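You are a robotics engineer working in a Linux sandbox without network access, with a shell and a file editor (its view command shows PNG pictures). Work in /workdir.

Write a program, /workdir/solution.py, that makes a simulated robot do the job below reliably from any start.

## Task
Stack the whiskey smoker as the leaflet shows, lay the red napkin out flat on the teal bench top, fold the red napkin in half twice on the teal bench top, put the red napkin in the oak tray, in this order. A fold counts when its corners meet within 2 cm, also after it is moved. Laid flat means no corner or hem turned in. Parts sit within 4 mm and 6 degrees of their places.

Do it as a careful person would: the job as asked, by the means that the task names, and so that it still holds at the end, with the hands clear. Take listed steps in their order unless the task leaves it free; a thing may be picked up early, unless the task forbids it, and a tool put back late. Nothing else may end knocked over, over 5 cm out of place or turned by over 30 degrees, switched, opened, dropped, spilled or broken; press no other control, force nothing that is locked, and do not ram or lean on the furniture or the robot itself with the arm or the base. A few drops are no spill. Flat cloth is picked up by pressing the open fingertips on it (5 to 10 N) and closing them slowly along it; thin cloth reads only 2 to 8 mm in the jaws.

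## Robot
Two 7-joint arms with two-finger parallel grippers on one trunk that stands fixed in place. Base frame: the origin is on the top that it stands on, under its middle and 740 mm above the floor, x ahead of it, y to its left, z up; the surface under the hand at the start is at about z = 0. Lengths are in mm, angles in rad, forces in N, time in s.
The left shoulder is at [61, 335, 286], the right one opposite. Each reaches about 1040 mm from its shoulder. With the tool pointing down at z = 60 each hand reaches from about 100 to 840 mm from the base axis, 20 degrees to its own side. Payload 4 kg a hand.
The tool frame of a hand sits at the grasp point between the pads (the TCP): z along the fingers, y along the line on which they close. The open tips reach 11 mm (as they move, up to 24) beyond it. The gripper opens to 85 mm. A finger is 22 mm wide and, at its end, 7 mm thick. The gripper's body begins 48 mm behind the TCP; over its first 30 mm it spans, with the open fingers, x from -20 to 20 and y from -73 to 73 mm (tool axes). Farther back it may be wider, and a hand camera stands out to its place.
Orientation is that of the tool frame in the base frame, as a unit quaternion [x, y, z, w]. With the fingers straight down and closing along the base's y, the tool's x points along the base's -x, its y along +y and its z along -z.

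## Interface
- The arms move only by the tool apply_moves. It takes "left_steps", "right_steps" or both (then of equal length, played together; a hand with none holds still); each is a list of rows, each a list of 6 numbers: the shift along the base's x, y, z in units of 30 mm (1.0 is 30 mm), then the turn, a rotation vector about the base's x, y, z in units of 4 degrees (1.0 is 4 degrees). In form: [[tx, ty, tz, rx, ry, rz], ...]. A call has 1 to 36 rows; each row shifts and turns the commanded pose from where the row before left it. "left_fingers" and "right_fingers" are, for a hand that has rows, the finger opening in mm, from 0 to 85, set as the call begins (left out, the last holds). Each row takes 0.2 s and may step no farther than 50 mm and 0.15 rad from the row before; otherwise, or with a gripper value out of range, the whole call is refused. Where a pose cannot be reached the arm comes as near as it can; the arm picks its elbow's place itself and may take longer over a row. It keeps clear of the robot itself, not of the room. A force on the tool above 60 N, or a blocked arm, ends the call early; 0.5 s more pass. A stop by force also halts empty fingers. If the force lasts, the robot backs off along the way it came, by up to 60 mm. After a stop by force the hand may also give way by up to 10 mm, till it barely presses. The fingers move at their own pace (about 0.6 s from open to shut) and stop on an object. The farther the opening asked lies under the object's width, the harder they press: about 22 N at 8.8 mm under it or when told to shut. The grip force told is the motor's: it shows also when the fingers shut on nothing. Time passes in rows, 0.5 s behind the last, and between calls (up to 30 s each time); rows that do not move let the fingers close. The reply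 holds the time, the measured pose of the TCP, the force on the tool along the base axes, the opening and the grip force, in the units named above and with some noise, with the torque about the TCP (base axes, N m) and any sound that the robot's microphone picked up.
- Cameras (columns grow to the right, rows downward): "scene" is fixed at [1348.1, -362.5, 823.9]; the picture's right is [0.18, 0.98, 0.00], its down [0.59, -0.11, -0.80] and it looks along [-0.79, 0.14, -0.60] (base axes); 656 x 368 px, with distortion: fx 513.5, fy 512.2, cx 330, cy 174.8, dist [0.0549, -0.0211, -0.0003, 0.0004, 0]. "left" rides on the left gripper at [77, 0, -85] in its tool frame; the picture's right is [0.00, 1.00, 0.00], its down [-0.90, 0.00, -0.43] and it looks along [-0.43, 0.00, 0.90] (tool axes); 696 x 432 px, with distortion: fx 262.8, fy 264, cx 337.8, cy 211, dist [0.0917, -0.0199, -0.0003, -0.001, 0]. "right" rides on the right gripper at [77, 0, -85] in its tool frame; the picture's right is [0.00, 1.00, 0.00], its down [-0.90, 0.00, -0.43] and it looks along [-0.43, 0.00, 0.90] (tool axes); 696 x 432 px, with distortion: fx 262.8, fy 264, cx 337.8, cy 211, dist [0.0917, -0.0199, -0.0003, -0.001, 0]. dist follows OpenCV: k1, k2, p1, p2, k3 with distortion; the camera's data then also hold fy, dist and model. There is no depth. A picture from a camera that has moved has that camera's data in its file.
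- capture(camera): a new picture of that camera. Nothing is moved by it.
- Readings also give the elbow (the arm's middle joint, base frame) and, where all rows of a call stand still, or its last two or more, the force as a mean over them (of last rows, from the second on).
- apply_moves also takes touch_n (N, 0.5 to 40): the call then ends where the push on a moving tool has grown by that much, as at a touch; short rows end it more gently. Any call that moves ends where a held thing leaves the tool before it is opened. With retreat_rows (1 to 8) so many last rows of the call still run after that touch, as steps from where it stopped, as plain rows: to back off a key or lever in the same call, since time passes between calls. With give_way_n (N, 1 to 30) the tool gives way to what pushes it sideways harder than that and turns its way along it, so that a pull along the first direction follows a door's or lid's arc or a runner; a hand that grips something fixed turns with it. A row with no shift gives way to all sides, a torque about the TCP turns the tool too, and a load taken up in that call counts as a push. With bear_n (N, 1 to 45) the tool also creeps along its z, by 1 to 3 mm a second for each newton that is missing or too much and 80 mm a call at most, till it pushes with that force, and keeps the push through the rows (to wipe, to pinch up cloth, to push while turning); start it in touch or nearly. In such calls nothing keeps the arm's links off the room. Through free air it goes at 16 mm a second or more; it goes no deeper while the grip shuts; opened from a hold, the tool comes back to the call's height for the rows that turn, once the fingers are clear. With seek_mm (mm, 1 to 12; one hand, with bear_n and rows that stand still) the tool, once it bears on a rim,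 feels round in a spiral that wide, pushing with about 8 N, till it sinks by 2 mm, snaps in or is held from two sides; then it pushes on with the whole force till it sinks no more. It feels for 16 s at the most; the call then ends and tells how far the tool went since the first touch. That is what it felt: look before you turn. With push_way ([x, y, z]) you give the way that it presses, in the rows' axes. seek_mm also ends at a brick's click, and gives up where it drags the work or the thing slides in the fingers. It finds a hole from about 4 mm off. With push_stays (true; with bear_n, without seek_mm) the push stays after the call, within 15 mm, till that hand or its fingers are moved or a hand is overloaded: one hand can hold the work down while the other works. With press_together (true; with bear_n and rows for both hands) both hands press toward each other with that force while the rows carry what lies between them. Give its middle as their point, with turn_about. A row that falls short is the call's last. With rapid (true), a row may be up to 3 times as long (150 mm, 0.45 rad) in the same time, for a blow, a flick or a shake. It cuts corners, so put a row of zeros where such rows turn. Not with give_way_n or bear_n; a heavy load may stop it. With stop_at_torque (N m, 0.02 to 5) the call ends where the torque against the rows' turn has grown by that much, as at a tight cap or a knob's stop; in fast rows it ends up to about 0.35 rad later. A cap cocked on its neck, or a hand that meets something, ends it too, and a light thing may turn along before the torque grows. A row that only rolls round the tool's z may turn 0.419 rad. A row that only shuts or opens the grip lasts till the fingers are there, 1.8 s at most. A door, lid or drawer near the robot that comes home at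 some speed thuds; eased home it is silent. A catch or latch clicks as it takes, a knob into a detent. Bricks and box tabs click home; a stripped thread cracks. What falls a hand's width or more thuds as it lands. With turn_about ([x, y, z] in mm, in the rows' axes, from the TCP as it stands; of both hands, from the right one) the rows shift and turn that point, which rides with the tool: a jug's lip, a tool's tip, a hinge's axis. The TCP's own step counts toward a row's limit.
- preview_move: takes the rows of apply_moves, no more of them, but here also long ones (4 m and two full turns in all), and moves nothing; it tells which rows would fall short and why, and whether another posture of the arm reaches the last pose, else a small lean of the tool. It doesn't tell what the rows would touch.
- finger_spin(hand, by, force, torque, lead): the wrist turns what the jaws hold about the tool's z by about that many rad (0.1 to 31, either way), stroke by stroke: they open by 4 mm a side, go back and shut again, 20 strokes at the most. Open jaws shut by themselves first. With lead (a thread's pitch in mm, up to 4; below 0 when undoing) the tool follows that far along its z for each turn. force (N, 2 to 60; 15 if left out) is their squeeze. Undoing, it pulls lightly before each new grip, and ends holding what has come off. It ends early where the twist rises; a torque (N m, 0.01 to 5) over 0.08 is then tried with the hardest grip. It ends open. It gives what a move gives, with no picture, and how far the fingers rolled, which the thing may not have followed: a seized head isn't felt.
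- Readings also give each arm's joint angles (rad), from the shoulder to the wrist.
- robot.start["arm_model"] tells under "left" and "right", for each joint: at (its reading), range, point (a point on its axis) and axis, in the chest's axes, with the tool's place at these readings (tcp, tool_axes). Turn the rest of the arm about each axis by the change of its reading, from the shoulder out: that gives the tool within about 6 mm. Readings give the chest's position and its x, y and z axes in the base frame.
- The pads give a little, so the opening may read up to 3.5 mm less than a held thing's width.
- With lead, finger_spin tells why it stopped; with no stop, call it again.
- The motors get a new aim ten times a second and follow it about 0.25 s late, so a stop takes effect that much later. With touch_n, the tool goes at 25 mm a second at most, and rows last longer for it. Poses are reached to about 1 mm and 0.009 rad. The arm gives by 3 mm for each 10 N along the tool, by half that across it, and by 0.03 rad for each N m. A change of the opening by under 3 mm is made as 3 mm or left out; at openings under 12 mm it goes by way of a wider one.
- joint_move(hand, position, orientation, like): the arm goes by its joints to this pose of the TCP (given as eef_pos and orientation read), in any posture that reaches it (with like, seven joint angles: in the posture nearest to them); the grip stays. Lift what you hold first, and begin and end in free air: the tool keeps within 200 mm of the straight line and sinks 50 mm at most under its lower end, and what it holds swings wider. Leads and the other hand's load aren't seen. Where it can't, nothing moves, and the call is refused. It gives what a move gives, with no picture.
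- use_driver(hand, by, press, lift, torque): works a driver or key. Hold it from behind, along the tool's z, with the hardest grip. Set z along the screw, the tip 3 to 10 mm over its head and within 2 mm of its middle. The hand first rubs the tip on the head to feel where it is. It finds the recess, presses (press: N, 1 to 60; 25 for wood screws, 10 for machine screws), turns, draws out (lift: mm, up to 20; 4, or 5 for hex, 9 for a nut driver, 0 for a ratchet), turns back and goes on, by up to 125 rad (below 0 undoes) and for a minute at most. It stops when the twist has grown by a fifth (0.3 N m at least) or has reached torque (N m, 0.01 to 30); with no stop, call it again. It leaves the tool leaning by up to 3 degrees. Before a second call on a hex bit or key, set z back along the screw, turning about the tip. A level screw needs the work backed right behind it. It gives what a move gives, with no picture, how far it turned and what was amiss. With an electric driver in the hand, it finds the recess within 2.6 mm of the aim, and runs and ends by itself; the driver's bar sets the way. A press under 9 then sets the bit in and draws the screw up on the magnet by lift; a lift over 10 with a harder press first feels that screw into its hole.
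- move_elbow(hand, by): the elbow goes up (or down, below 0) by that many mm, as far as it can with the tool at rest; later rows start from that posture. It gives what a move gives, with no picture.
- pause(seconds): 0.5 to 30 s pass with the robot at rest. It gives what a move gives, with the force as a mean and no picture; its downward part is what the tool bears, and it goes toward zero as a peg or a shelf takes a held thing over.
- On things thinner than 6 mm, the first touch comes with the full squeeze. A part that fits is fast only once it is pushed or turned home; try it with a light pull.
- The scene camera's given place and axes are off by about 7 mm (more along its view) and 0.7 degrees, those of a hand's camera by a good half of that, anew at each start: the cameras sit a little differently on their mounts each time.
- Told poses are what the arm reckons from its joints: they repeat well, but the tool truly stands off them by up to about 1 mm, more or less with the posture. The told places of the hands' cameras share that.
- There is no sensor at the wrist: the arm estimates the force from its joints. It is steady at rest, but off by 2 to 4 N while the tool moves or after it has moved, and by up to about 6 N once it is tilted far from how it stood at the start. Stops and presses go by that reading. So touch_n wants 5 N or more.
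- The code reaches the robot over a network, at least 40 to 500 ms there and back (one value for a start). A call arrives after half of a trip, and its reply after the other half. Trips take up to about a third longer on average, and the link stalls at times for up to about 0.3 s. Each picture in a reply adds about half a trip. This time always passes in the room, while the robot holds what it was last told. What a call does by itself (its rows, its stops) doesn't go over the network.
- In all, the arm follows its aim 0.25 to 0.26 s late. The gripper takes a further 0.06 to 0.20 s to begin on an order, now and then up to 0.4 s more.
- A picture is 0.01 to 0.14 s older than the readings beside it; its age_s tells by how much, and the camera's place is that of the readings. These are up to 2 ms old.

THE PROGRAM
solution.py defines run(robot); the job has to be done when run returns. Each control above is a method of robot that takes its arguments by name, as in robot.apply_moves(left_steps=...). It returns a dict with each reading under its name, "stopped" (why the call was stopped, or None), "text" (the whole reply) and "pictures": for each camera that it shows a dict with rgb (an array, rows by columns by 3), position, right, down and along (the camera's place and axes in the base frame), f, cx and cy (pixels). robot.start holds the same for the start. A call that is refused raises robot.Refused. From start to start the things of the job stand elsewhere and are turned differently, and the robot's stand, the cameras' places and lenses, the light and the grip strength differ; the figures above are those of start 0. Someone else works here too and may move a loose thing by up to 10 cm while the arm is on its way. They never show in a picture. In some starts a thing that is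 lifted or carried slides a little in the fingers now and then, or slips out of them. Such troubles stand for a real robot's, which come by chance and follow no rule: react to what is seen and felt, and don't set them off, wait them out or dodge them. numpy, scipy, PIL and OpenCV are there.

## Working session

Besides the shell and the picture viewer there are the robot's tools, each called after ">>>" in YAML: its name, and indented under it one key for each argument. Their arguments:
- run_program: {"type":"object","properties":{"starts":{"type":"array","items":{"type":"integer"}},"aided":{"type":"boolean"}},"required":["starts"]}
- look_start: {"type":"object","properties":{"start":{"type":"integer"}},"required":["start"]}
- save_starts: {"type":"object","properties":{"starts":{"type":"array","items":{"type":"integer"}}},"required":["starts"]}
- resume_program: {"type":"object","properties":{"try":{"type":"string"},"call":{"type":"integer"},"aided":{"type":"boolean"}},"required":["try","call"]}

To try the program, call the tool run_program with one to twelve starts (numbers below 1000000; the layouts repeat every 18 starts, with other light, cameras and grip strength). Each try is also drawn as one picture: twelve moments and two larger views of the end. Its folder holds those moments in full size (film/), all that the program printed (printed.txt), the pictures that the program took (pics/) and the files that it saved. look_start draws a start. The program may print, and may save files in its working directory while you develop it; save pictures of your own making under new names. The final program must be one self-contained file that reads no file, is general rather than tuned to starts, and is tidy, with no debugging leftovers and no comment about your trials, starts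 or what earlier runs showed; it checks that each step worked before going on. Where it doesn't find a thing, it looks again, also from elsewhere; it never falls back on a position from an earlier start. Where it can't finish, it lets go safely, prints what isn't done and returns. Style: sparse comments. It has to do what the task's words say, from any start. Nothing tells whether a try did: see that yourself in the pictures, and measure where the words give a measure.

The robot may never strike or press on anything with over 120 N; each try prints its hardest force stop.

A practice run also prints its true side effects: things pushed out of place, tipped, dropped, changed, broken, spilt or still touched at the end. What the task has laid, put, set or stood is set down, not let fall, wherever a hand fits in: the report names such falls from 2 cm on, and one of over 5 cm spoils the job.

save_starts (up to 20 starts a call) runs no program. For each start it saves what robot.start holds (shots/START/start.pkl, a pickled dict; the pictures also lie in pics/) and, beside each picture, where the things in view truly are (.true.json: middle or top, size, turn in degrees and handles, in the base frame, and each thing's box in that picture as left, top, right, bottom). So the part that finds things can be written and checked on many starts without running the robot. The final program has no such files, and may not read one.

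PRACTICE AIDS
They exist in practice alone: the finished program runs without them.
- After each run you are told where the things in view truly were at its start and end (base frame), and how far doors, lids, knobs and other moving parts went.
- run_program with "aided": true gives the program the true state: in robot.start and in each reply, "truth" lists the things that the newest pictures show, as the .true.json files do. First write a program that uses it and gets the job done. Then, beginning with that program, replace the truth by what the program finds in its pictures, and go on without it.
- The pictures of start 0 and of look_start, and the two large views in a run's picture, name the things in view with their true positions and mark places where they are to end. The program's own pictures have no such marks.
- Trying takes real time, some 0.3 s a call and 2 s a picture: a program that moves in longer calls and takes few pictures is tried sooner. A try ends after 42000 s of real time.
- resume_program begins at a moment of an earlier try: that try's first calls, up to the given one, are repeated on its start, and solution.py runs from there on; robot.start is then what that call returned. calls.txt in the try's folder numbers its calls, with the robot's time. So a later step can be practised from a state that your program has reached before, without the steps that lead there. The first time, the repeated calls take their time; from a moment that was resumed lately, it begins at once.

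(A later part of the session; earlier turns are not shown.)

```bash
cd /workdir; cat src/e_cloth.py src/f_napkin.py
```

```text
# inward halves the corner; flaw is about 1 for a square, sharp corner between straight hems.
Corner = namedtuple('Corner', 'index place inward flaw')


class Cloth:
    """The napkin's outline as one picture shows it."""

    def __init__(self, view, bench, centre=(0, 0), span=300, z=1.0):
        self.view, self.grid = view, Grid(np.subtract(centre, span), np.add(centre, span), span / 300)
        grid = self.grid
        self.rgb, seen = view.colours(grid.uv, z)
        green = tints(self.rgb, seen)[0]
        seen[[0, -1]] = seen[:, [0, -1]] = False
        core = largest(grid.grow(grid.grow(seen & (green < -0.38), 3), -5))
        tinted = seen & (green < np.where(bench.is_top(grid.uv, 5), -0.22, -0.37))
        self.mask = ndimage.binary_fill_holes(largest(tinted & grid.grow(core, 14)))
        self.area = self.mask.sum() * grid.step ** 2
        self.corners, self.whole = [], False
        if self.area < 600:
            return
        self.middle = grid.uv[self.mask].mean(0)
        points = ndimage.gaussian_filter1d(grid.place(outline(self.mask)[::-1]), 1.5, axis=0, mode='wrap')
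        run = np.r_[0, np.cumsum(norm(np.diff(points, axis=0)))]
        self.points = np.stack([np.interp(np.arange(0, run[-1]), run, c) for c in points.T], -1)
        self.hidden = grid.read(grid.grow(~seen, 4), self.points) > 0
        self.whole = not self.hidden.any()
        self.hemmed = self.find_hems(green)
        before, after = self.points - np.roll(self.points, 16, 0), np.roll(self.points, -16, 0) - self.points
        turn = np.degrees(np.arctan2(cross(before, after), (before * after).sum(1)))
        peaks = (turn > 30) & (turn == ndimage.maximum_filter1d(turn, 31, mode='wrap'))
        self.corners = [self.corner(i) for i in np.nonzero(peaks)[0] if not self.part(self.hidden, i - 15, i + 15).any()]

    @staticmethod
    def part(values, first, last):
        return np.take(values, np.arange(first, last), 0, mode='wrap')

    def find_hems(self, green):
        """Which points of the outline lie on a hem, not on a fold: the first stripe runs one check inside a hem."""
        along = unit(np.roll(self.points, -8, 0) - np.roll(self.points, 8, 0))
        depths = np.arange(14, 49)
        across = self.grid.read(green, self.points[:, None] + depths[:, None] * (along @ [[0, 1], [-1, 0]])[:, None])
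        across = ndimage.uniform_filter1d(across, 15, axis=0, mode='wrap')
        return (np.abs(depths[across.argmax(1)] - CHECK) < 4.5) & (across.max(1) > np.median(across, 1) + 0.04)

    def hems(self, index, near, far):
        """Fits a line to the outline on either side: where they meet, their directions, and how rough they are."""
        tip, lines, rough = self.points[index], [], 0
        for first, last in ((-far, -near), (near, far)):
            points = self.part(self.points, index + first, index + last)
            middle = points.mean(0)
            along = np.linalg.svd(points - middle)[2][0]
            lines.append((middle, along * np.sign(along @ (middle - tip))))
            rough += np.std(cross(points - middle, along))
        (a, p), (b, q) = lines
        return (a + p * cross(b - a, q) / cross(p, q) if abs(p @ q) < 0.94 else tip), p, q, rough

    def corner(self, index):
        tip = self.points[index]
        meet, p, q, rough = self.hems(index, 8, 55)
        angle = np.degrees(np.arccos(np.clip(p @ q, -1, 1)))
        flaw = rough / 1.5 + abs(angle - 90) / 10 + max(norm(meet - tip) - 2, 0) / 3
        if flaw < 2.5:
            return Corner(index, meet + unit(p + q) * max(norm(meet - tip) - 2, 0), unit(p + q), flaw)
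        return Corner(index, tip, unit(self.part(self.points, index - 30, index + 31).mean(0) - tip), flaw)

    def bow(self, a, b):
        """How far the outline from corner a to corner b strays from a straight line."""
        points = self.part(self.points, a.index, a.index + (b.index - a.index) % len(self.points))
        trim = min(20, len(points) // 3)
        return np.abs(cross(points[trim:len(points) - trim] - a.place, unit(b.place - a.place))).max()

    def rectangle(self, long, short, slack):
        """If the outline is a rectangle of that size, its corners, each with the mm that its tip lacks as flaw."""
        if not self.whole:
            return None
        corners = []
        for index in np.sort(cdist(cv2.boxPoints(cv2.minAreaRect(np.float32(self.points))), self.points).argmin(1)):
            meet, p, q, _ = self.hems(index, 22, 85)
            corners.append(Corner(index, meet, unit(p + q), norm(self.points - meet).min()))
        sides = list(zip(corners, corners[1:] + corners[:1]))
        lengths = np.sort([norm(a.place - b.place) for a, b in sides])
        if np.abs(lengths - [short, short, long, long]).max() < slack and max(self.bow(a, b) for a, b in sides) < slack:
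            return corners
        return None

    def doubt(self, corner):
        """From 0 for what is surely one of the napkin's own corners to 8."""
        sides = [self.part(self.hemmed, corner.index + first, corner.index + first + 60) for first in (-72, 12)]
        return 0.6 * min(corner.flaw, 5) + 5 * (1 - np.mean(sides))

    def pair_doubt(self, a, b):
        """Low where the outline from corner a to corner b is one whole hem."""
        length, run = norm(a.place - b.place), (b.index - a.index) % len(self.points)
        whole = self.part(self.hemmed, a.index, a.index + run).mean() * (run < 1.15 * SIDE) * (length > SIDE - 35)
        return self.doubt(a) + self.doubt(b) - 4 * whole + max(SIDE - 15 - length, 0) / 50


TIPS = tip_reach(0)
BITE, BITE_DEPTH = 45, 30


class Napkin:
    """Finding, pinching and letting go of the napkin."""
    PARKED = {'left': Pose(265, 70, 300, 90), 'right': Pose(-230, -60, 330, 135)}

    def __init__(self, arms, bench):
        self.arms, self.bench = arms, bench

    def holds(self, hand):
        return 0.6 < self.arms.width(hand) < 14

    def overview(self):
        """Looks at the whole napkin from above, with both hands empty."""
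        arms, centre = self.arms, np.zeros(2)
        for attempt in range(5):
            pose = Pose(np.clip(centre[0], -250, 90), np.clip(centre[1], -150, 130) - 60, 430 + 15 * attempt, 180, 10)
            arms.travel(200, dict(left=85, right=85), left=self.PARKED['left'], right=pose)
            for hand in HANDS if attempt == 0 else ():
                arms.straighten(hand)
            cloth = Cloth(arms.look('right'), self.bench, centre)
            if cloth.whole:
                break
            centre = cloth.middle if cloth.area > 600 else 200 * way(90 + 120 * attempt)
        if cloth.area < 5000:
            raise Failed('the napkin was not found')
        return cloth

    def usable(self, corner):
        """Whether both fingers find the bench top, or both the tray's floor, at a corner."""
        bench, fingers = self.bench, corner.place + np.outer((-16, 8, 34), corner.inward)
        return bench.is_tray(fingers, -34).all() or (not bench.is_tray(fingers, 20).any() and fingers[:, 1].max() < bench.front)

    def grip_at(self, corner, heading):
        place = corner.place + corner.inward * (BITE_DEPTH - BITE / 2)
        return Pose(*place, (TRAY_FLOOR + 3) * self.bench.is_tray(place) + tip_reach(BITE) + 4, heading)

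    def headings(self, corners, line):
        """For each hand the heading that shuts along its corner's diagonal and leaves room for both, and its cost."""
        arms, options = self.arms, []
        for hand, corner in corners.items():
            options.append([])
            for i, heading in enumerate(heading_of(corner.inward) + np.array([90, 270, 65, 115, 245, 295])):
                if arms.can_head(hand, corner.place, heading, 20):
                    pose = arms.unwound(hand, self.grip_at(corner, heading))
                    twist = abs(pose.heading - line)
                    options[-1].append((pose, 1.5 * (i > 1) + max(twist - 70, 0) / 8 + twist / 500
                                        + max(6 - self.bench.room(pose, BITE), 0)))

        def cost(choice):
            poses = dict(zip(corners, (pose for pose, _ in choice)))
            apart = cdist(*(self.bench.hand_points(poses.get(hand, self.PARKED[hand]), BITE) for hand in HANDS)).min()
            return sum(own for _, own in choice) + 0.5 * max(45 - apart, 0)

        best = min(product(*options), key=cost)
        return {hand: pose.heading for hand, (pose, _) in zip(corners, best)}, cost(best)

    def press(self, hand, pose):
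        self.arms.move(**{hand: [pose._replace(z=pose.z + 25), pose]}, speed=30)
        self.arms.rest([hand], 2, bear_n=8)

    def shut(self, follows):
        """Shuts pressed fingers along the cloth, while each hand shifts as given and rises as its tips come forward."""
        arms, rise = self.arms, TIPS - tip_reach(BITE)
        arms.play({hand: [arms.row(*follow / 2, rise / 2)] * 2 + [arms.row(0, 0, 1)] for hand, follow in follows.items()},
                  {hand: 4 for hand in follows})
        arms.play({hand: [arms.row(0, 0, 1), arms.row(0, 0, 0)] for hand in follows}, {hand: 0 for hand in follows})
        return all(map(self.holds, follows))

    def pinch(self, hand, corner, heading):
        """From just above a corner, looks at it once more and pinches it."""
        arms = self.arms
        for attempt in range(3):
            cloth = Cloth(arms.look(hand), self.bench, corner.place, 120)
            near = [c for c in cloth.corners if norm(c.place - corner.place) < 35 and c.inward @ corner.inward > 0.5]
            if near:
                found = min(near, key=lambda c: norm(c.place - corner.place) + 3 * min(c.flaw, 5))
                if found.flaw > 2.5 > corner.flaw:
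                    found = found._replace(inward=corner.inward)
                heading -= np.clip(np.degrees(np.arcsin(cross(corner.inward, found.inward))), -15, 15)
                corner = found
            elif cloth.grid.read(cloth.mask, corner.place + 18 * corner.inward) < 0.5:
                return False
            if not self.usable(corner._replace(place=corner.place + 4 * corner.inward)):
                return False
            pose = self.grip_at(corner._replace(place=corner.place + 2 * attempt ** 2 * corner.inward), heading)
            self.press(hand, pose)
            # The hand follows the outer finger, so that the inner one stays put and the napkin does not slide.
            across = way(heading + 90)
            if self.shut({hand: across * np.sign(across @ corner.inward) * BITE / 2}):
                return True
            arms.move(**{hand: [arms.raised(hand, 50), pose._replace(z=95)]})
            arms.rest([hand], 1, BITE)
        return False

    def take(self, corners, headings):
        """Pinches these corners, one hand after the other."""
        self.arms.travel(190, {hand: BITE for hand in corners},
                         **{hand: self.grip_at(c, headings[hand])._replace(z=95) for hand, c in corners.items()})
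        return all(self.pinch(hand, corner, headings[hand]) for hand, corner in corners.items())

    def release(self, hands):
        arms = self.arms
        arms.rest(hands, 1, 32)
        arms.move(**{hand: arms.raised(hand, 110) for hand in hands}, speed=30)

    def iron(self, strokes, stations, floor):
        """Shut fingers pass through stations of (distance along the stroke, height of their tips over the floor)."""
        arms = self.arms
        arms.glide({hand: [Pose(*(start[:2] + outward * along), floor + height + TIPS, *start[3:]) for along, height in stations]
                    for hand, (start, outward) in strokes.items()}, 14, {hand: 0 for hand in strokes})
        arms.move(**{hand: arms.raised(hand, 110) for hand in strokes})

    def release_tips(self, outwards, floor=0):
        """Lets go of pinched tips with the inner finger pinning the cloth, and presses out their humps."""
        arms = self.arms
        starts = {hand: arms.pose(hand) for hand in outwards}
        arms.glide({hand: [start._replace(z=floor + TIPS + z) for z in (2, -1.5)] for hand, start in starts.items()}, 14)
        arms.play({hand: [arms.row(*outward * 8, -0.2)] * 2 for hand, outward in outwards.items()}, {hand: 32 for hand in outwards})
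        arms.glide({hand: [arms.raised(hand, floor + 62)] for hand in outwards})
        self.iron({hand: (starts[hand], outwards[hand]) for hand in outwards},
                  [(-12, 37), (-12, 36), (-12, 15), (9, 15), (9, -2), (9, -2.5), (9, 9)], floor)

    def lay_down(self):
        """Lowers whatever the hands still hold onto the bench."""
        arms = self.arms
        held = [hand for hand in HANDS if self.holds(hand)]
        if held:
            paths = {}
            for hand in held:
                pose = arms.pose(hand)
                u = -MIRROR[hand] * (120 if len(held) == 2 else 60)
                if pose.z > 60:
                    paths[hand] = [pose._replace(z=max(pose.z, 150)), Pose(u, 20, max(pose.z, 150), 90), Pose(u, -100, 45, 90)]
            if paths:
                arms.move(**{hand: paths.get(hand, arms.pose(hand) if hand in held else self.PARKED[hand]) for hand in HANDS})
            self.release(held)

    def recover(self):
        for hand in HANDS:
            self.arms.glide({hand: [self.arms.raised(hand, 120)]}, 20)
            self.arms.raise_elbow(hand)
        self.lay_down()


class Spreader(Napkin):
    def best_pair(self, cloth, idle):
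        """The two corners most likely to be neighbours, with their headings. After passes in vain, others get a turn."""
        corners = [c for c in cloth.corners if self.usable(c)]
        pairs = [(cloth.pair_doubt(a, b) + 0.8 * max(idle - 1, 0) * np.random.normal(), a, b)
                 for a, b in permutations(corners, 2) if 195 < norm(a.place - b.place) < SIDE + 30]
        best, best_cost = None, 26
        for doubt, a, b in sorted(pairs, key=lambda pair: pair[0])[:16]:
            right, left = sorted((a, b), key=lambda c: c.place @ (1, 0.6))
            pair, line = {'left': left, 'right': right}, heading_of(left.place - right.place)
            if all(230 < norm(c.place - self.arms.shoulder(hand)) < 760 for hand, c in pair.items()):
                headings, cost = self.headings(pair, line)
                cost += doubt + abs(line - 90) / 60 - (a.place + b.place)[1] / 600
                # A side hem that is turned in falls open only once the napkin hangs from another side.
                cost += 10 * (idle % 2 == 1 and cloth.area > 0.75 * SIDE ** 2 and abs(line - 90) < 35)
                if cost < best_cost:
                    best, best_cost = (pair, headings), cost
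        return best

    def trail(self, cloth):
        """Picks the napkin up anywhere and draws it out across the bench."""
        arms, bench, grid = self.arms, self.bench, cloth.grid
        hand = 'left' if cloth.middle[0] > -60 else 'right'
        reach = norm(grid.uv - arms.shoulder(hand))
        free = (bench.is_top(grid.uv, 45) | bench.is_tray(grid.uv, -60)) & (reach > 240) & (reach < 740)
        inside = grid.uv[free & grid.grow(cloth.mask, -12)]
        if not len(inside):
            raise Failed('no part of the napkin is within reach')
        holds = [c for c in cloth.corners if self.usable(c) and 240 < norm(c.place - arms.shoulder(hand)) < 740]
        holds += [Corner(0, inside[np.random.randint(len(inside))], way(0), 9) for _ in range(3)]
        hold = min(holds, key=lambda c: self.headings({hand: c}, 135)[1] + min(c.flaw, 6) + 4 * np.random.random())
        other = HANDS[hand == 'left']
        arms.travel(200, **{other: self.PARKED[other]})
        if self.take({hand: hold}, self.headings({hand: hold}, 135)[0]):
            up = arms.pose(hand)._replace(u=cloth.middle[0], v=cloth.middle[1], z=330)
            arms.move(**{hand: [up, Pose(-80, 90, 430, 135), Pose(-80, 90, 340, 135), Pose(100, -110, 45, 135)]}, speed=30)

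    def hang(self):
        """Lifts the held corners and swings them abreast, keeping their distance."""
        arms = self.arms
        starts = {hand: arms.pose(hand) for hand in HANDS}
        left, right = (np.array(starts[hand][:2]) for hand in HANDS)
        half, paths = norm(left - right) / 2, {hand: [] for hand in HANDS}
        if half < 78:
            return False
        for hand, k in product(HANDS, np.linspace(0, 1, 5)):
            end = arms.unwound(hand, Pose(-MIRROR[hand] * half, 60, 390, 90))
            middle = (1 - k) * (left + right) / 2 + k * np.array([0, 60])
            place = middle - MIRROR[hand] * half * way((1 - k) * heading_of(left - right) + k * 90)
            paths[hand].append(Pose(*place, 100 + 290 * k, (1 - k) * starts[hand].heading + k * end.heading))
        return arms.move(**paths)

    def spread(self, full_span):
        """Pulls the held napkin taut and draws it up over the bench's front edge."""
        arms, bench = self.arms, self.bench
        if not self.hang():
            return
        if not full_span:
            arms.glide({hand: [Pose(-MIRROR[hand] * (HALF + 8), 60, 390, 90)] for hand in HANDS}, 5, touch_n=6)
        half = (arms.pose('left').u - arms.pose('right').u) / 2 + (2 if full_span else -4)
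        end = max(-158, np.interp(-half + np.arange(-55, 16, 10), *bench.back).max() + 30)
        paths = {}
        for hand in HANDS:
            u, sign = -MIRROR[hand] * half - 15, MIRROR[hand]
            turn = next((t for t in (45, 60, 75) if bench.room(Pose(u - 13 * sign, end - 13, TIPS, 90 + sign * t), 0) > 3), 90)
            paths[hand] = [Pose(u, bench.front + 50, 390, 90), Pose(u, bench.front + 50, 150, 90), Pose(u, bench.front - 20, 70, 90),
                           Pose(u, end + 20, 55, 90 + sign * turn), Pose(u, end, 34, 90 + sign * turn)]
        if all(map(self.holds, HANDS)) and arms.move(speed=40, **paths) and abs(half - 146) < 12:
            self.release_tips({hand: unit(np.array([-MIRROR[hand], -1.0])) for hand in HANDS})

    def smooth(self, corner):
        """Strokes a tip that stands up outward and presses it down."""
        arms, hand = self.arms, 'left' if corner.place[0] > 0 else 'right'
        other = HANDS[hand == 'left']
        starts = [Pose(*corner.place, TIPS, heading_of(corner.inward) + turn) for turn in (90, 270, 135, 225, 45, 315, 180)]
        start = max((pose for pose in starts if arms.can_head(hand, corner.place, pose.heading)),
                    key=lambda pose: min(self.bench.room(pose._replace(v=pose.v + 5), 0), 6))
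        if self.bench.room(start._replace(v=start.v + 5), 0) > 2:
            arms.travel(190, {hand: 0}, **{hand: start._replace(z=95), other: self.PARKED[other]})
            self.iron({hand: (start, -corner.inward)}, [(-corner.flaw - 24, 30), (-corner.flaw - 24, 5), (-7, 5), (-7, -2),
                                                        (-7, -2.5), (-7, 9)], 0)

    def well_placed(self, corners):
        """Whether the flat napkin lies squarely enough on the bench top, with room for the hands at its sides."""
        places = np.array([c.place for c in corners])
        skew = (heading_of(places[1] - places[0]) + 45) % 90 - 45
        side = places[np.argsort(places[:, 0])[:2]].mean(0)
        return abs(skew) < 25 and self.bench.is_top(places, 2).all() and self.bench.room(Pose(*side, TIPS, 270), BITE) > 5

    def lay_flat(self):
        """Returns the corners of the flat napkin."""
        best, idle, smoothed, taken = 0, 0, False, True
        for _ in range(24):
            cloth = self.overview()
            corners = cloth.rectangle(SIDE, SIDE, 13)
            if corners and self.well_placed(corners):
                blunt = [c for c in corners if c.flaw > 10.5]
                if not blunt:
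                    return corners
                if not smoothed and max(c.flaw for c in blunt) < 28:
                    for corner in blunt:
                        self.smooth(corner)
                    smoothed = True
                    continue
            idle = 0 if taken and cloth.area > min(1.05 * best, 0.95 * SIDE ** 2) else idle + 1
            best, smoothed = max(best, cloth.area), False
            choice = self.best_pair(cloth, idle) if idle < 5 else None
            if choice is None:
                best, taken = 0, True
                self.trail(cloth)
            elif taken := self.take(*choice):
                self.spread(abs(norm(choice[0]['left'].place - choice[0]['right'].place) - SIDE) < 10)
            self.lay_down()
        raise Failed('the napkin could not be laid flat')
```

```bash
cd /workdir; cat src/g_fold.py; cat dev/build.sh; ls dev; cat dev/x16.py 2>/dev/null; cat dev/hooks.py
```

```text
class Folder(Napkin):
    """A fold is made by lifting the napkin at both ends of its crease and trailing it down again."""
    RIDGE, OVERHANG = 17, 19
    SLANT = dict(heading=105, roll=70)
    SHIFT, TRAIL = 20, 220

    def tipped(self, uv, z, heading, roll=0, opening=0):
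        """The pose that has the tip of the lower finger at this place."""
        frame = self.arms.frame
        _, across, along = frame.rotation(Pose(0, 0, 0, heading, 0, roll)).as_matrix().T @ frame.axes.T
        tcp = np.r_[uv, z] - along * tip_reach(opening) + across * np.sign(across[2]) * opening / 2
        return Pose(*tcp, heading, 0, roll)

    def gather(self, grips):
        """Pinches up a ridge at each (place, heading)."""
        poses = {hand: Pose(*place, tip_reach(BITE) + 4, heading) for hand, (place, heading) in grips.items()}
        self.arms.travel(150, {hand: BITE for hand in poses}, **{hand: pose._replace(z=60) for hand, pose in poses.items()})
        for hand, pose in poses.items():
            self.press(hand, pose)
        return self.shut({hand: np.zeros(2) for hand in poses})

    def first_fold(self, corners):
        """Takes the middles of the side hems and draws the hanging halves up over the front edge."""
        arms, front = self.arms, self.bench.front
        headings, grips = {'left': 90, 'right': 270}, {}
        for hand in HANDS:
            back, fore = sorted(sorted((c.place for c in corners), key=lambda p: MIRROR[hand] * p[0])[:2], key=lambda p: p[1])
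            along = heading_of(fore - back)
            grips[hand] = (back + fore) / 2 + 13 * way(along + 90 * MIRROR[hand]), along + headings[hand]
        if not self.gather(grips):
            return False
        left, right = (np.array(arms.pose(hand)[:2]) for hand in HANDS)
        half, middle, flap = norm(left - right) / 2 + 1, (left + right) / 2, SIDE / 2 - self.RIDGE - 4
        end = front - 10 - flap
        stations = [(*middle, flap + 35), (-5, front + 40, flap + 35), (-5, front + 40, flap - 55), (-5, front - 20, 45),
                    (-5, end + 25, 25), (-5, end, 10)]
        if not arms.move(speed=30, **{hand: [self.tipped((u - MIRROR[hand] * half, v), z, headings[hand])
                                             for u, v, z in stations] for hand in HANDS}):
            return False
        self.release_tips({hand: way(180) for hand in HANDS}, 1)
        return True

    def inspect(self, length):
        """If the napkin lies folded at the front, the ends of its back side and of its front side, from right to left."""
        arms, front = self.arms, self.bench.front
        arms.travel(150, {'left': 85}, left=Pose(0, front - 85, 240, 180), right=self.PARKED['right'])
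        corners = Cloth(arms.look('left'), self.bench, (0, front - 110), 270, 3).rectangle(length, HALF, 15)
        if corners is None or max(c.flaw for c in corners) > 16:
            return None
        places = sorted((c.place for c in corners), key=lambda p: p[1])
        back, fore = (np.array(sorted(side, key=lambda p: p[0])) for side in (places[:2], places[2:]))
        return (back, fore) if abs(heading_of(fore[1] - fore[0]) - 90) < 20 else None

    def bring_to_edge(self, length, share):
        """Pushes the folded napkin till its hems, at that share of their length, stand out over the front edge."""
        arms = self.arms
        for _ in range(4):
            sides = self.inspect(length)
            if sides is None:
                return None
            back, fore = sides
            lack = self.bench.front + self.OVERHANG - (fore[0] + share * (fore[1] - fore[0]))[1]
            if lack < 3.5:
                return sides
            (u, v), z = back.mean(0), tip_reach(85) + 0.3
            arms.move(left=[Pose(u, v - 30, 90, 180), Pose(u, v - 30, z + 25, 180)])
            arms.move(left=Pose(u, v - 30, z, 180), speed=15, within=1.5)
            arms.move(left=[Pose(u, v + lack - gap, height, 180) for gap, height in ((10, z), (20, z), (22, 50))], speed=12)
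        return None

    def grip_hems(self, u):
        """The left hand takes all layers by their faces where they stand out over the edge."""
        arms, front, opening = self.arms, self.bench.front, 44

        def at(gap, z, width=opening):
            return self.tipped((u, front + gap), z, **self.SLANT, opening=width)

        arms.travel(150, {'left': opening}, left=at(45, -20))
        arms.move(left=[at(7, -20), at(7, 2)], speed=10, within=1.5)
        arms.glide({'left': [at(6, 3, 0)]}, opening / 4 + 1, {'left': 0})
        arms.rest(['left'], 2)
        return np.array([u, front + 6]) if self.holds('left') else None

    def drop_hems(self):
        """Opens the slanted left hand a little and draws it off the hems."""
        arms = self.arms
        arms.rest(['left'], 2, 14)
        pose = arms.pose('left')
        arms.move(left=[pose._replace(u=pose.u + 8, v=pose.v + 30, z=pose.z + 8),
                        pose._replace(u=pose.u + 10, v=pose.v + 45, z=pose.z + 25)], speed=12)
        arms.move(left=Pose(pose.u + 40, pose.v + 45, 160, 110))

    def second_fold(self, back, fore):
        """Takes the middles of the hems and of the crease, and trails the hanging halves down sideways."""
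        arms = self.arms
        hems = self.grip_hems(fore[:, 0].mean() + self.SHIFT)
        along = heading_of(back[1] - back[0])
        if hems is None or not self.gather({'right': (back.mean(0) + 14 * way(along - 90), along + 90)}):
            self.release(['right'])
            self.drop_hems()
            return False
        crease, start = np.array(arms.pose('right')[:2]), 130 - fore[:, 0].mean()
        lift = [(0, -8, 40), (0, -28, HALF + 25), (start, -28, HALF + 25)]
        lay = [(start - run, -28, z) for run, z in ((10, HALF - 8), (45, HALF - 25), (self.TRAIL - 20, 30), (self.TRAIL, 18))]
        for stations in (lift, lay):
            if not arms.move(speed=25, left=[self.tipped(hems + (u, v), z, **self.SLANT) for u, v, z in stations],
                             right=[self.tipped(crease + (u, v), max(z - self.RIDGE, 8), along + 90) for u, v, z in stations]):
                return False
        self.drop_hems()
        self.release_tips({'right': way(270)}, 3)
        return True

    def stow(self, fore):
        """Takes the four tips and trails the napkin into the tray along a diagonal."""
        arms, centre, ahead = self.arms, self.bench.tray.mean(0), way(135)
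        tips = self.grip_hems(fore[1, 0] - 17)
        if tips is None:
            self.drop_hems()
            return False
        path = [self.tipped(tips + (5, -15), 60, 108, 50), self.tipped((max(tips[0], 120) + 20, tips[1] - 45), 100, 150, 15)]
        path += [self.tipped(centre + along * ahead, z, 180) for along, z in ((-100, 100), (0, 90), (80, 45), (108, 18))]
        if not arms.move(left=path, speed=20, within=8):
            return False
        arms.rest(['left'], 2, 16)
        pose = arms.pose('left')
        arms.move(left=[pose._replace(u=pose.u + 10, z=pose.z + 8), pose._replace(u=pose.u + 12, z=120)], speed=15, within=8)
        return True

    def look_at_tray(self):
        arms, bench = self.arms, self.bench
        centre = bench.tray.mean(0)
        for shift, z in ((0, 330), (50, 400), (-30, 440)):
            arms.travel(200, {'left': 85}, left=Pose(centre[0] - 70, centre[1] + shift, z, 90, -5), right=self.PARKED['right'])
            view = arms.look('left')
            tray = find_tray(view, Grid(centre - 280, (centre[0] + 280, bench.front - 6), 2.0))
            if tray is not None:
                bench.tray = tray
                break
        return view

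    def in_tray(self):
        cloth = Cloth(self.look_at_tray(), self.bench, self.bench.tray.mean(0), 200, TRAY_FLOOR + 4)
        return bool(cloth.rectangle(HALF, HALF, 20)) and all(
            cv2.pointPolygonTest(np.float32(self.bench.tray), p.tolist(), False) > 0 for p in cloth.points[::10])

    def run(self, corners):
        """From the flat napkin on. A step is tried again for as long as it leaves the napkin as it was."""
        if not self.first_fold(corners):
            return False
        for _ in range(3):
            sides = self.bring_to_edge(SIDE, 0.5)
            if sides is None:
                return False
            if self.second_fold(*sides):
                break
            self.lay_down()
        else:
            return False
        self.look_at_tray()
        for _ in range(3):
            sides = self.bring_to_edge(HALF, 0.9)
            if sides is None:
                return False
            if self.stow(sides[1]):
                return self.in_tray()
            self.lay_down()
        return False


def let_go(arms):
    """Lowers a hand that still holds something till it touches, opens it and lifts it clear."""
    for hand in HANDS:
        if arms.width(hand) > 0.6 and arms.state[hand + '_gripper_force'] > 5:
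            arms.glide({hand: [arms.pose(hand)._replace(z=TIPS + 5)]}, 10, touch_n=8)
            arms.rest([hand], 2, min(arms.width(hand) + 25, 85))
        arms.glide({hand: [arms.raised(hand, 220)]}, 30)


def run(robot):
    np.random.seed(0)
    arms = Arms(robot)
    bench = Bench(arms)
    undone = ['stacking the smoker', 'laying out, folding and stowing the napkin']
    try:
        bench.survey()
        Stacker(arms, bench).run()
        undone.pop(0)
        spreader, folder = Spreader(arms, bench), Folder(arms, bench)
        for _ in range(8):
            try:
                if folder.run(spreader.lay_flat()):
                    print('done')
                    return
                folder.lay_down()
            except Blocked:
                spreader.recover()
        raise Failed('the folds did not come out right')
    except (Failed, robot.Refused) as error:
        let_go(arms)
        print(f"not done: {'; '.join(undone)} ({error})")
#!/bin/bash
# build.sh xN [setup run] : dev build
cd /workdir; cat src/[a-z]_*.py dev/xlib.py dev/$1.py dev/hooks.py > solution.py
if [ -n "$2" ]; then python3 - $2 >> solution.py <<'P'
import sys, pickle, numpy as np
d = pickle.load(open(f'/workdir/runs/{sys.argv[1]}/setup.pkl', 'rb'))
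def plain(x):
    if isinstance(x, dict): return {k: plain(v) for k, v in x.items()}
    if isinstance(x, (tuple, list)): return [plain(v) for v in x]
    return np.asarray(x).tolist()
print('SETUP =', plain(d))
P
fi
python3 -m py_compile solution.py && echo built
L.sh
M019.pkl
S.py
build.sh
e1.py
e10.py
e11.py
e12.py
e13.py
e14.py
e2.py
e3.py
e4.py
e5.py
e6.py
e7.py
e8.py
e9.py
hooks.py
lib0.py
m.py
mont.py
off.py
raw.py
room.py
show.py
src_037
src_040
src_old1
t1.py
t10.py
t11.py
t12.py
t13.py
t14.py
t15.py
t16.py
t17.py
t18.py
t19.py
t2.py
t20.py
t21.py
t22.py
t23.py
t24.py
t3.py
t4.py
t5.py
t6.py
t7.py
t8.py
t9.py
v.py
x1.py
x10.py
x11.py
x12.py
x13.py
x14.py
x15.py
x16.py
x2.py
x3.py
x4.py
x5.py
x6.py
x7.py
x8.py
x9.py
xlib.py
LIMIT, AGAIN = 640, 440
_rect = Cloth.rectangle
def _r(s, *a):
    k = _rect(s, *a); log('box', a, k and [(np.round(c.place).tolist(), round(c.flaw)) for c in k]); return k
Cloth.rectangle = _r

def snap(arms, tag):
    p = arms.robot.capture(camera='scene')['pictures']['scene']; _n[0] += 1
    cv2.imwrite('scene%03d.png' % _n[0], p['rgb'][..., ::-1])
    for t in arms.robot.truth:
        if t['name'] == 'red napkin':
            c = arms.frame.from_base(t['own_corners']); log('RES', tag, np.round(c).astype(int).tolist(), 'top', t['top_z'], 'max %.0f' % cdist(c, c).max(), 's', _n[0])

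def after(cls, name, when=lambda: True):
    f = getattr(cls, name)
    def g(s, *a, **k):
        r = f(s, *a, **k)
        caller = sys._getframe(1).f_code.co_name
        if name != 'move' or caller in ('second_fold', 'stow'): snap(getattr(s, 'arms', s), caller if name == 'move' else name)
        return r
    setattr(cls, name, g)
for n in ('grip_hems', 'drop_hems', 'second_fold'): after(Folder, n)
after(Arms, 'move')

def vary(f, i):
    f.SHIFT = (14, 20, 27)[i % 3]
    f.SLANT = (dict(heading=105, roll=70), dict(heading=102, roll=55))[i // 3 % 4 == 3]
    f.TRAIL = (220, 180)[i // 3 % 4 == 1]
    log('VARIANT', i, f.SHIFT, f.SLANT, f.TRAIL)

def run(robot):
    np.random.seed(0)
    arms = Arms(robot); bench = Bench(arms); bench.survey()
    i = VARIANT(robot)
    Stacker(arms, bench).run(); save_setup(arms, bench); log('STACKED call', _count[0])
    s, f = Spreader(arms, bench), Folder(arms, bench)
    _ov = s.overview
    def ov():
        if arms.state['time'] > LIMIT - 90: raise Failed('dev time limit')
        return _ov()
    s.overview = ov
    try:
        while True:
            try:
                k = s.lay_flat(); log('FLAT call', _count[0])
                vary(f, i); i += 4
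                ok = f.run(k); log('RUN', bool(ok)); print(int(bool(ok)), end=' ')
                if arms.state['time'] > AGAIN and ok: return
                f.lay_down()
            except Blocked as e:
                log('BLOCKED', str(e)); s.recover()
    except Failed as e:
        print(e); log('FAILED', str(e))


import pickle, time, traceback, sys, os
_log = open('log.txt', 'w', buffering=1)
def log(*a):
    print(*[np.round(x, 1).tolist() if isinstance(x, (np.ndarray, tuple)) else round(float(x), 2) if isinstance(x, (float, np.floating)) else x for x in a], file=_log)
_A = []
_count = [0]
class Counting:
    def __init__(s, r): s._r = r; s.start = r.start; s.Refused = r.Refused; s.truth = r.start.get('truth', [])
    def __getattr__(s, n):
        f = getattr(s._r, n)
        def g(**k):
            _count[0] += 1
            out = f(**k)
            if out.get('pictures'): s.truth = out.get('truth', [])
            if n != 'capture':
                a = _A[0] if _A else None
                if a is not None and n != 'preview_move':
                    keep = a.state; a.state = out
                    hs = [h for h in HANDS if h + '_steps' in k or k.get('hand') == h]
                    log(' #%d t%.0f' % (_count[0], out['time']), ' '.join('%s(%.1f %.1f %.1f h%.0f p%.0f r%.0f) w%.1f g%.0f Fz%.0f' % (h[0], *a.pose(h), out[h + '_width'], out[h + '_gripper_force'], out[h + '_ft_force'][2]) for h in hs), {x: k[x] for x in k if x in ('touch_n', 'bear_n', 'seek_mm')} or '', (out['stopped'] or '')[8:70])
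                    if n == 'move_elbow' or 'blocked' in (out['stopped'] or ''): log('   J', [np.round(out[h + '_joint angles'], 1).tolist() for h in (hs if n == 'move_elbow' else HANDS)], 'was', np.round(keep[hs[0] + '_joint angles'], 1).tolist())
                    if 'seek_mm' in k: log(out['text'][:400])
                    a.state = keep
            return out
        return g
_init = Arms.__init__
def _i(s, r): _init(s, r); _A.append(s)
Arms.__init__ = _i
_look = Arms.look
_n = [0]
def _l(s, hand):
    v = _look(s, hand); _n[0] += 1; v.index = _n[0]
    d = dict(v.picture); d['rgb'] = cv2.imencode('.png', d['rgb'])[1]
    pickle.dump(dict(picture=d, tcp=v.tcp, quat=v.rotation.as_quat(), width=s.width(hand), frame=(s.frame.origin[:2], s.frame.yaw), mount=s.mount[hand], truth=s.robot.truth, hand=hand), open('v%03d.pkl' % _n[0], 'wb'))
    log('  look', hand, 'v%03d' % _n[0], sys._getframe(1).f_code.co_name)
    return v
Arms.look = _l
def nap():
    a = _A[0]
    for t in a.robot.truth:
        if t['name'] == 'red napkin':
            c = a.frame.from_base(t['own_corners'])
            log('  NAP', np.round(c).astype(int).tolist(), 'open', t.get('lies_open'), 'top', t.get('top_z'))
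            return c
_ci = Cloth.__init__
def _c(s, view, *a, **k):
    _ci(s, view, *a, **k)
    log('  cloth v%03d area %.2f whole %d' % (getattr(view, 'index', 0), s.area / SIDE ** 2, s.whole), ' '.join('(%.0f %.0f f%.1f)' % (*c.place, c.flaw) for c in s.corners)); nap()
Cloth.__init__ = _c
def trace(cls, *names):
    for name in names:
        def make(f, name):
            def g(s, *a, **k):
                log('>', name, *[x.name if isinstance(x, Part) else x for x in a if not isinstance(x, (View, list, dict, Cloth, Corner, tuple))])
                r = f(s, *a, **k)
                if r is not None: log('<', name, r if isinstance(r, (np.ndarray, bool, str, float, int)) else '')
                return r
            return g
        setattr(cls, name, make(getattr(cls, name), name))
trace(Stacker, 'add', 'pick', 'search', 'measure_top', 'set_down', 'make_room')
trace(Napkin, 'overview', 'pinch', 'release')
trace(Spreader, 'trail', 'take', 'spread', 'recover', 'lay_down', 'lay_flat', 'smooth')
trace(Folder, "first_fold", "bring_to_edge", "grip_hems", "drop_hems", "second_fold", "stow", "in_tray")
_fm = fit_mount
def fit_mount(*a, **k):
    r = _fm(*a, **k); log('mount', r[0], 'err', r[2]); return r
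_run = run
def run(robot):
    try:
        _run(Counting(robot))
    except Exception:
        log(traceback.format_exc()); print(traceback.format_exc()[-150:])
def save_setup(arms, bench):
    pickle.dump(dict(mount=arms.mount, frame=(arms.frame.origin[:2], arms.frame.yaw), places={p.name: v for p, v in bench.places.items()}, front=bench.front, tray=bench.tray, back=bench.back, stacked=len(bench.stacked)), open('setup.pkl', 'wb'))
def restore(robot):
    arms = Arms.__new__(Arms); _A.append(arms); S = SETUP
    arms.robot, arms.state, arms.frame = robot, robot.start, Frame(*S['frame'])
    arms.mount = {h: np.array(m) for h, m in S['mount'].items()}
    arms.shoulders = {'left': np.array([61, 335, 286.]), 'right': np.array([61, -335, 286.])}
    bench = Bench(arms); bench.places = {p: np.array(S['places'][p.name]) for p in PARTS}
    bench.front, bench.tray, bench.back = S['front'], np.array(S['tray']), np.array(S['back'])
    bench.stacked = list(PARTS[:S.get('stacked', 1)])
    save_setup(arms, bench)
    return arms, bench
def truth_corners(arms, hand='right'):
    v = arms.look(hand)
    for t in arms.robot.truth:
        if t['name'] == 'red napkin': return arms.frame.from_base(t['own_corners']), t
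```

```bash
cd /workdir; ls runs | tail -30; cat dev/S.py dev/off.py dev/show.py dev/raw.py dev/xlib.py dev/L.sh; ls runs/ | wc -l
```

```text
037_start112
037_start116
037_start117
038_start110
039_start110
040_start0
040_start1
040_start10
040_start11
040_start2
040_start3
040_start4
040_start5
040_start6
040_start7
040_start8
040_start9
041_start11
042_start24
042_start25
042_start26
042_start27
042_start28
042_start29
042_start30
042_start31
042_start32
042_start33
042_start34
042_start35
"""S.py run : compact story of the napkin phase"""
import sys, re, glob, numpy as np
for d in sorted(sum((glob.glob(f'/workdir/runs/{a}*') for a in sys.argv[1:]), [])):
    out = []; t = 0; lines = open(d + '/log.txt').read().split('\n'); mode = ''
    for i, l in enumerate(lines):
        m = re.match(r' #(\d+) t(\d+)', l)
        if m:
            t = int(m[2])
            if 'blocked' in l or 'limit' in l or 'left the' in l: out.append('!%s#%s' % ('blk' if 'blocked' in l else 'F' if 'limit' in l else 'slip', m[1]))
        if l.startswith('STACKED'): out.append('S%d' % t)
        if l.startswith('VARIANT'): out.append('[%s]' % ' '.join(re.findall(r'\d+', l)[1:]))
        if l.startswith(('RUN', 'FAILED', 'Traceback')): out.append(l[:30].replace('RUN ', '=') + '@%d' % t)
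        m = re.match(r'\s+look \w+ v0*(\d+) (overview|look_at_tray|inspect)', l)
        if m and i + 2 < len(lines) and 'NAP' in lines[i + 2]:
            k = np.array(eval(re.search(r'\[\[.*\]\]', lines[i + 2])[0])); o = float(re.search(r'open (\S+)', lines[i + 2])[1])
            D = np.linalg.norm(k[:, None] - k, axis=-1)
            s = 'v%s:%d' % (m[1], o * 100)
            if mode == 'f1': s += '(%d,%d)' % tuple(np.sort(np.sort(D, 1)[:, 1])[[0, -1]])
            if mode in ('f2', 'st'): s += '(%d)' % D.max()
            if m[2] != 'overview' and lines[i + 3].endswith('None'): s += 'x'
            out.append(s)
        m = re.match(r'> (trail|smooth|first_fold|second_fold|stow|recover|lay_flat)', l)
        if m:
            w = m[1]
            if w == 'first_fold': w = 'F1'; mode = 'f1'
            if w == 'second_fold': w = 'F2'; mode = 'f2'
            if w == 'stow': mode = 'st'
            if w == 'lay_flat': mode = ''; w = '|'
            out.append(w)
        m = re.match(r'< (first_fold|second_fold|stow|take) (\w+)', l)
        if m and m[2] != 'True': out.append('x' + m[1][:4])
    print(d.split('/')[-1].replace('_start', 's'), ' '.join(out), 'end', t)
import sys, pickle, glob, time
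sys.path.insert(0, '/workdir/dev')
for f in sorted(glob.glob('/workdir/src/[a-z]_*.py')): exec(open(f).read())
from m import montage
OLD = Frame((318, -177), 45)
def old_view(path, frame=OLD, mount=np.zeros(6)):
    d = pickle.load(open(path, 'rb')); h = list(d['pictures'])[0]
    return HandView(d['pictures'][h], frame, d[h + '_eef_pos'], Rotation.from_quat(d[h + '_orientation']), d[h + '_width'], mount) if h != 'scene' else View(d['pictures'][h], frame)
def rdir(run): return (glob.glob(f'/workdir/runs/{run}') or glob.glob(f'/workdir/runs/{run}_*'))[0]
def load(run, n):
    d = pickle.load(open(f'{rdir(run)}/v{n:03d}.pkl', 'rb')); p = d['picture']; p['rgb'] = cv2.imdecode(p['rgb'], 1)
    v = HandView(p, Frame(*d['frame']), d['tcp'], Rotation.from_quat(d['quat']), d['width'], d['mount']) if d['hand'] != 'scene' else View(p, Frame(*d['frame'])); v.truth = {t['name']: t for t in d['truth']}; v.hand = d['hand']
    return v
def bgr(rgb): return np.uint8(np.clip(rgb[..., ::-1] - 6, 0, 255)).copy()
class _A: frame = Frame()
def fake_bench():
    b = Bench(_A); b.tray = np.array([[198, -148], [443, 97]]); b.front = 192; return b
NEW = Frame(OLD.to_base([15, 157, 0])[:2], 45)
def draw(cl, marks=True):
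    im = bgr(cl.rgb); g = cl.grid; P = lambda p: tuple(np.int32((np.asarray(p) - g.low) / g.step).tolist())
    if cl.area >= 600 and marks:
        for p, h in zip(cl.points[::3], cl.hemmed[::3]): cv2.circle(im, P(p), 2 * int(h), (255, 255, 255), -1 if h else 1)
        for c in cl.corners:
            cv2.line(im, P(c.place), P(c.place + 20 * c.inward), (0, 255, 0) if c.flaw < 2.5 else (0, 255, 255), 2)
            cv2.putText(im, '%.1f' % c.flaw, P(c.place - 14 * c.inward), 0, 0.7, (0, 0, 0), 2)
    t = getattr(cl.view, 'truth', {}).get('red napkin')
    if t:
        for p in cl.view.frame.from_base(t['own_corners']): cv2.circle(im, P(p[:2]), 5, (255, 0, 0), 2)
    return im
"""show.py cols size kind run... : orthos of the cloth looks of runs. kind: o(verview) p(inch) t(ail) a(ll)"""
from off import *
import re
cols, size, kind = int(sys.argv[1]), int(sys.argv[2]), sys.argv[3]
ims, names, b = [], [], fake_bench()
for spec in sys.argv[4:]:
    run, _, rng = spec.partition(':'); lo, hi = map(int, rng.split('-')) if rng else (0, 999)
    for line in open(rdir(run) + '/log.txt'):
        m = re.match(r'\s*look (\w+) v(\d+) (\w+)', line)
        if m and lo <= int(m[2]) <= hi and m[3] not in ('survey', 'calibrate', 'settle_frame', 'pick', 'measure_top', 'search') and (kind == 'a' or m[3][0] in kind):
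            v = load(run, int(m[2])); tcp = v.frame.from_base(v.tcp)
            cl = Cloth(v, b, tcp[:2], 100) if tcp[2] < 150 else Cloth(v, b)
            ims.append(draw(cl)); names.append(run.replace('_start', 's') + ' ' + m[2])
montage(ims, cols, size, size, names); print(len(ims))
"""raw.py cols size run n... : crops around the fingertips (or the whole scene picture)"""
from off import *
cols, size, run = int(sys.argv[1]), int(sys.argv[2]), sys.argv[3]; ims = []; names = []
ns = sys.argv[4:] or [str(i + 1) for i in range(len(glob.glob(rdir(run) + '/v*.pkl')))]
for n in ns:
    v = load(run, int(n.rstrip('w')))
    if v.hand == 'scene': im = bgr(v.rgb)[20:330, 250:560]
    else:
        t = v.frame.from_base(v.tcp)
        if t[2] > 400: im = draw(Cloth(v, fake_bench(), (0, 0), 230))
        elif n[-1] == 'w' or t[2] > 130: im = bgr(v.rgb * 1.1)[:, 130:562]
        else: im = bgr(v.rgb * 1.1)[90:350, 210:470]
    ims.append(im); names.append(n + v.hand[0])
montage(ims, cols, size, size, names); print(len(ims))

def tips(arms, tag, hand='right'):
    v = arms.look(hand)
    for t in arms.robot.truth:
        if t['name'] == 'red napkin':
            c = arms.frame.from_base(t['own_corners']); log('RES', tag, np.round(c).astype(int).tolist(), 'top', t['top_z'], 'v', v.index); return c
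def VARIANT(robot): return int(np.argmin(norm(np.array([[540.6, 54.3, 281.9], [458.6, 35.5, 257.2], [543.3, 8.2, 316.5], [542.3, -33.0, 322.0], [543.3, -7.1, 283.6], [459.1, 22.6, 245.7], [375.1, -5.1, 343.2], [542.1, 33.5, 314.0], [543.6, -6.2, 318.6], [538.4, 72.8, 309.6], [536.9, 85.5, 297.4], [538.6, 73.5, 331.0], [540.3, 52.3, 312.1], [457.8, 39.8, 248.7], [542.2, -40.6, 293.7], [539.9, 62.4, 287.0], [375.6, -17.0, 341.4], [458.9, 31.0, 255.9]]) - robot.start['left_eef_pos'])))
#!/bin/bash
# compact log: L.sh run [from] [to]
awk '!(/NAP/ && $0==last){print} /NAP/{last=$0}' $(ls -d /workdir/runs/$1 2>/dev/null || ls -d /workdir/runs/$1_* | head -1)/log.txt | grep -v "^< \|truth_corners" | sed 's/ w\([0-9]\)\./ w\1:/g; s/\.[0-9]\([ )]\)/\1/g; s/ r-\?[01])/)/g; s/ p-\?[01]\([ )]\)/\1/g; s/, / /g; s/  look \(.\)[a-z]* v0*\([0-9]*\).*/ \1\2/; s/{.bear_n.: 8}/B/' | awk '/^ [lrs][0-9]+$/{printf "%s", $0; next}{print}' | sed -n "${2:-1},${3:-999}p" | cut -c1-200
102
```

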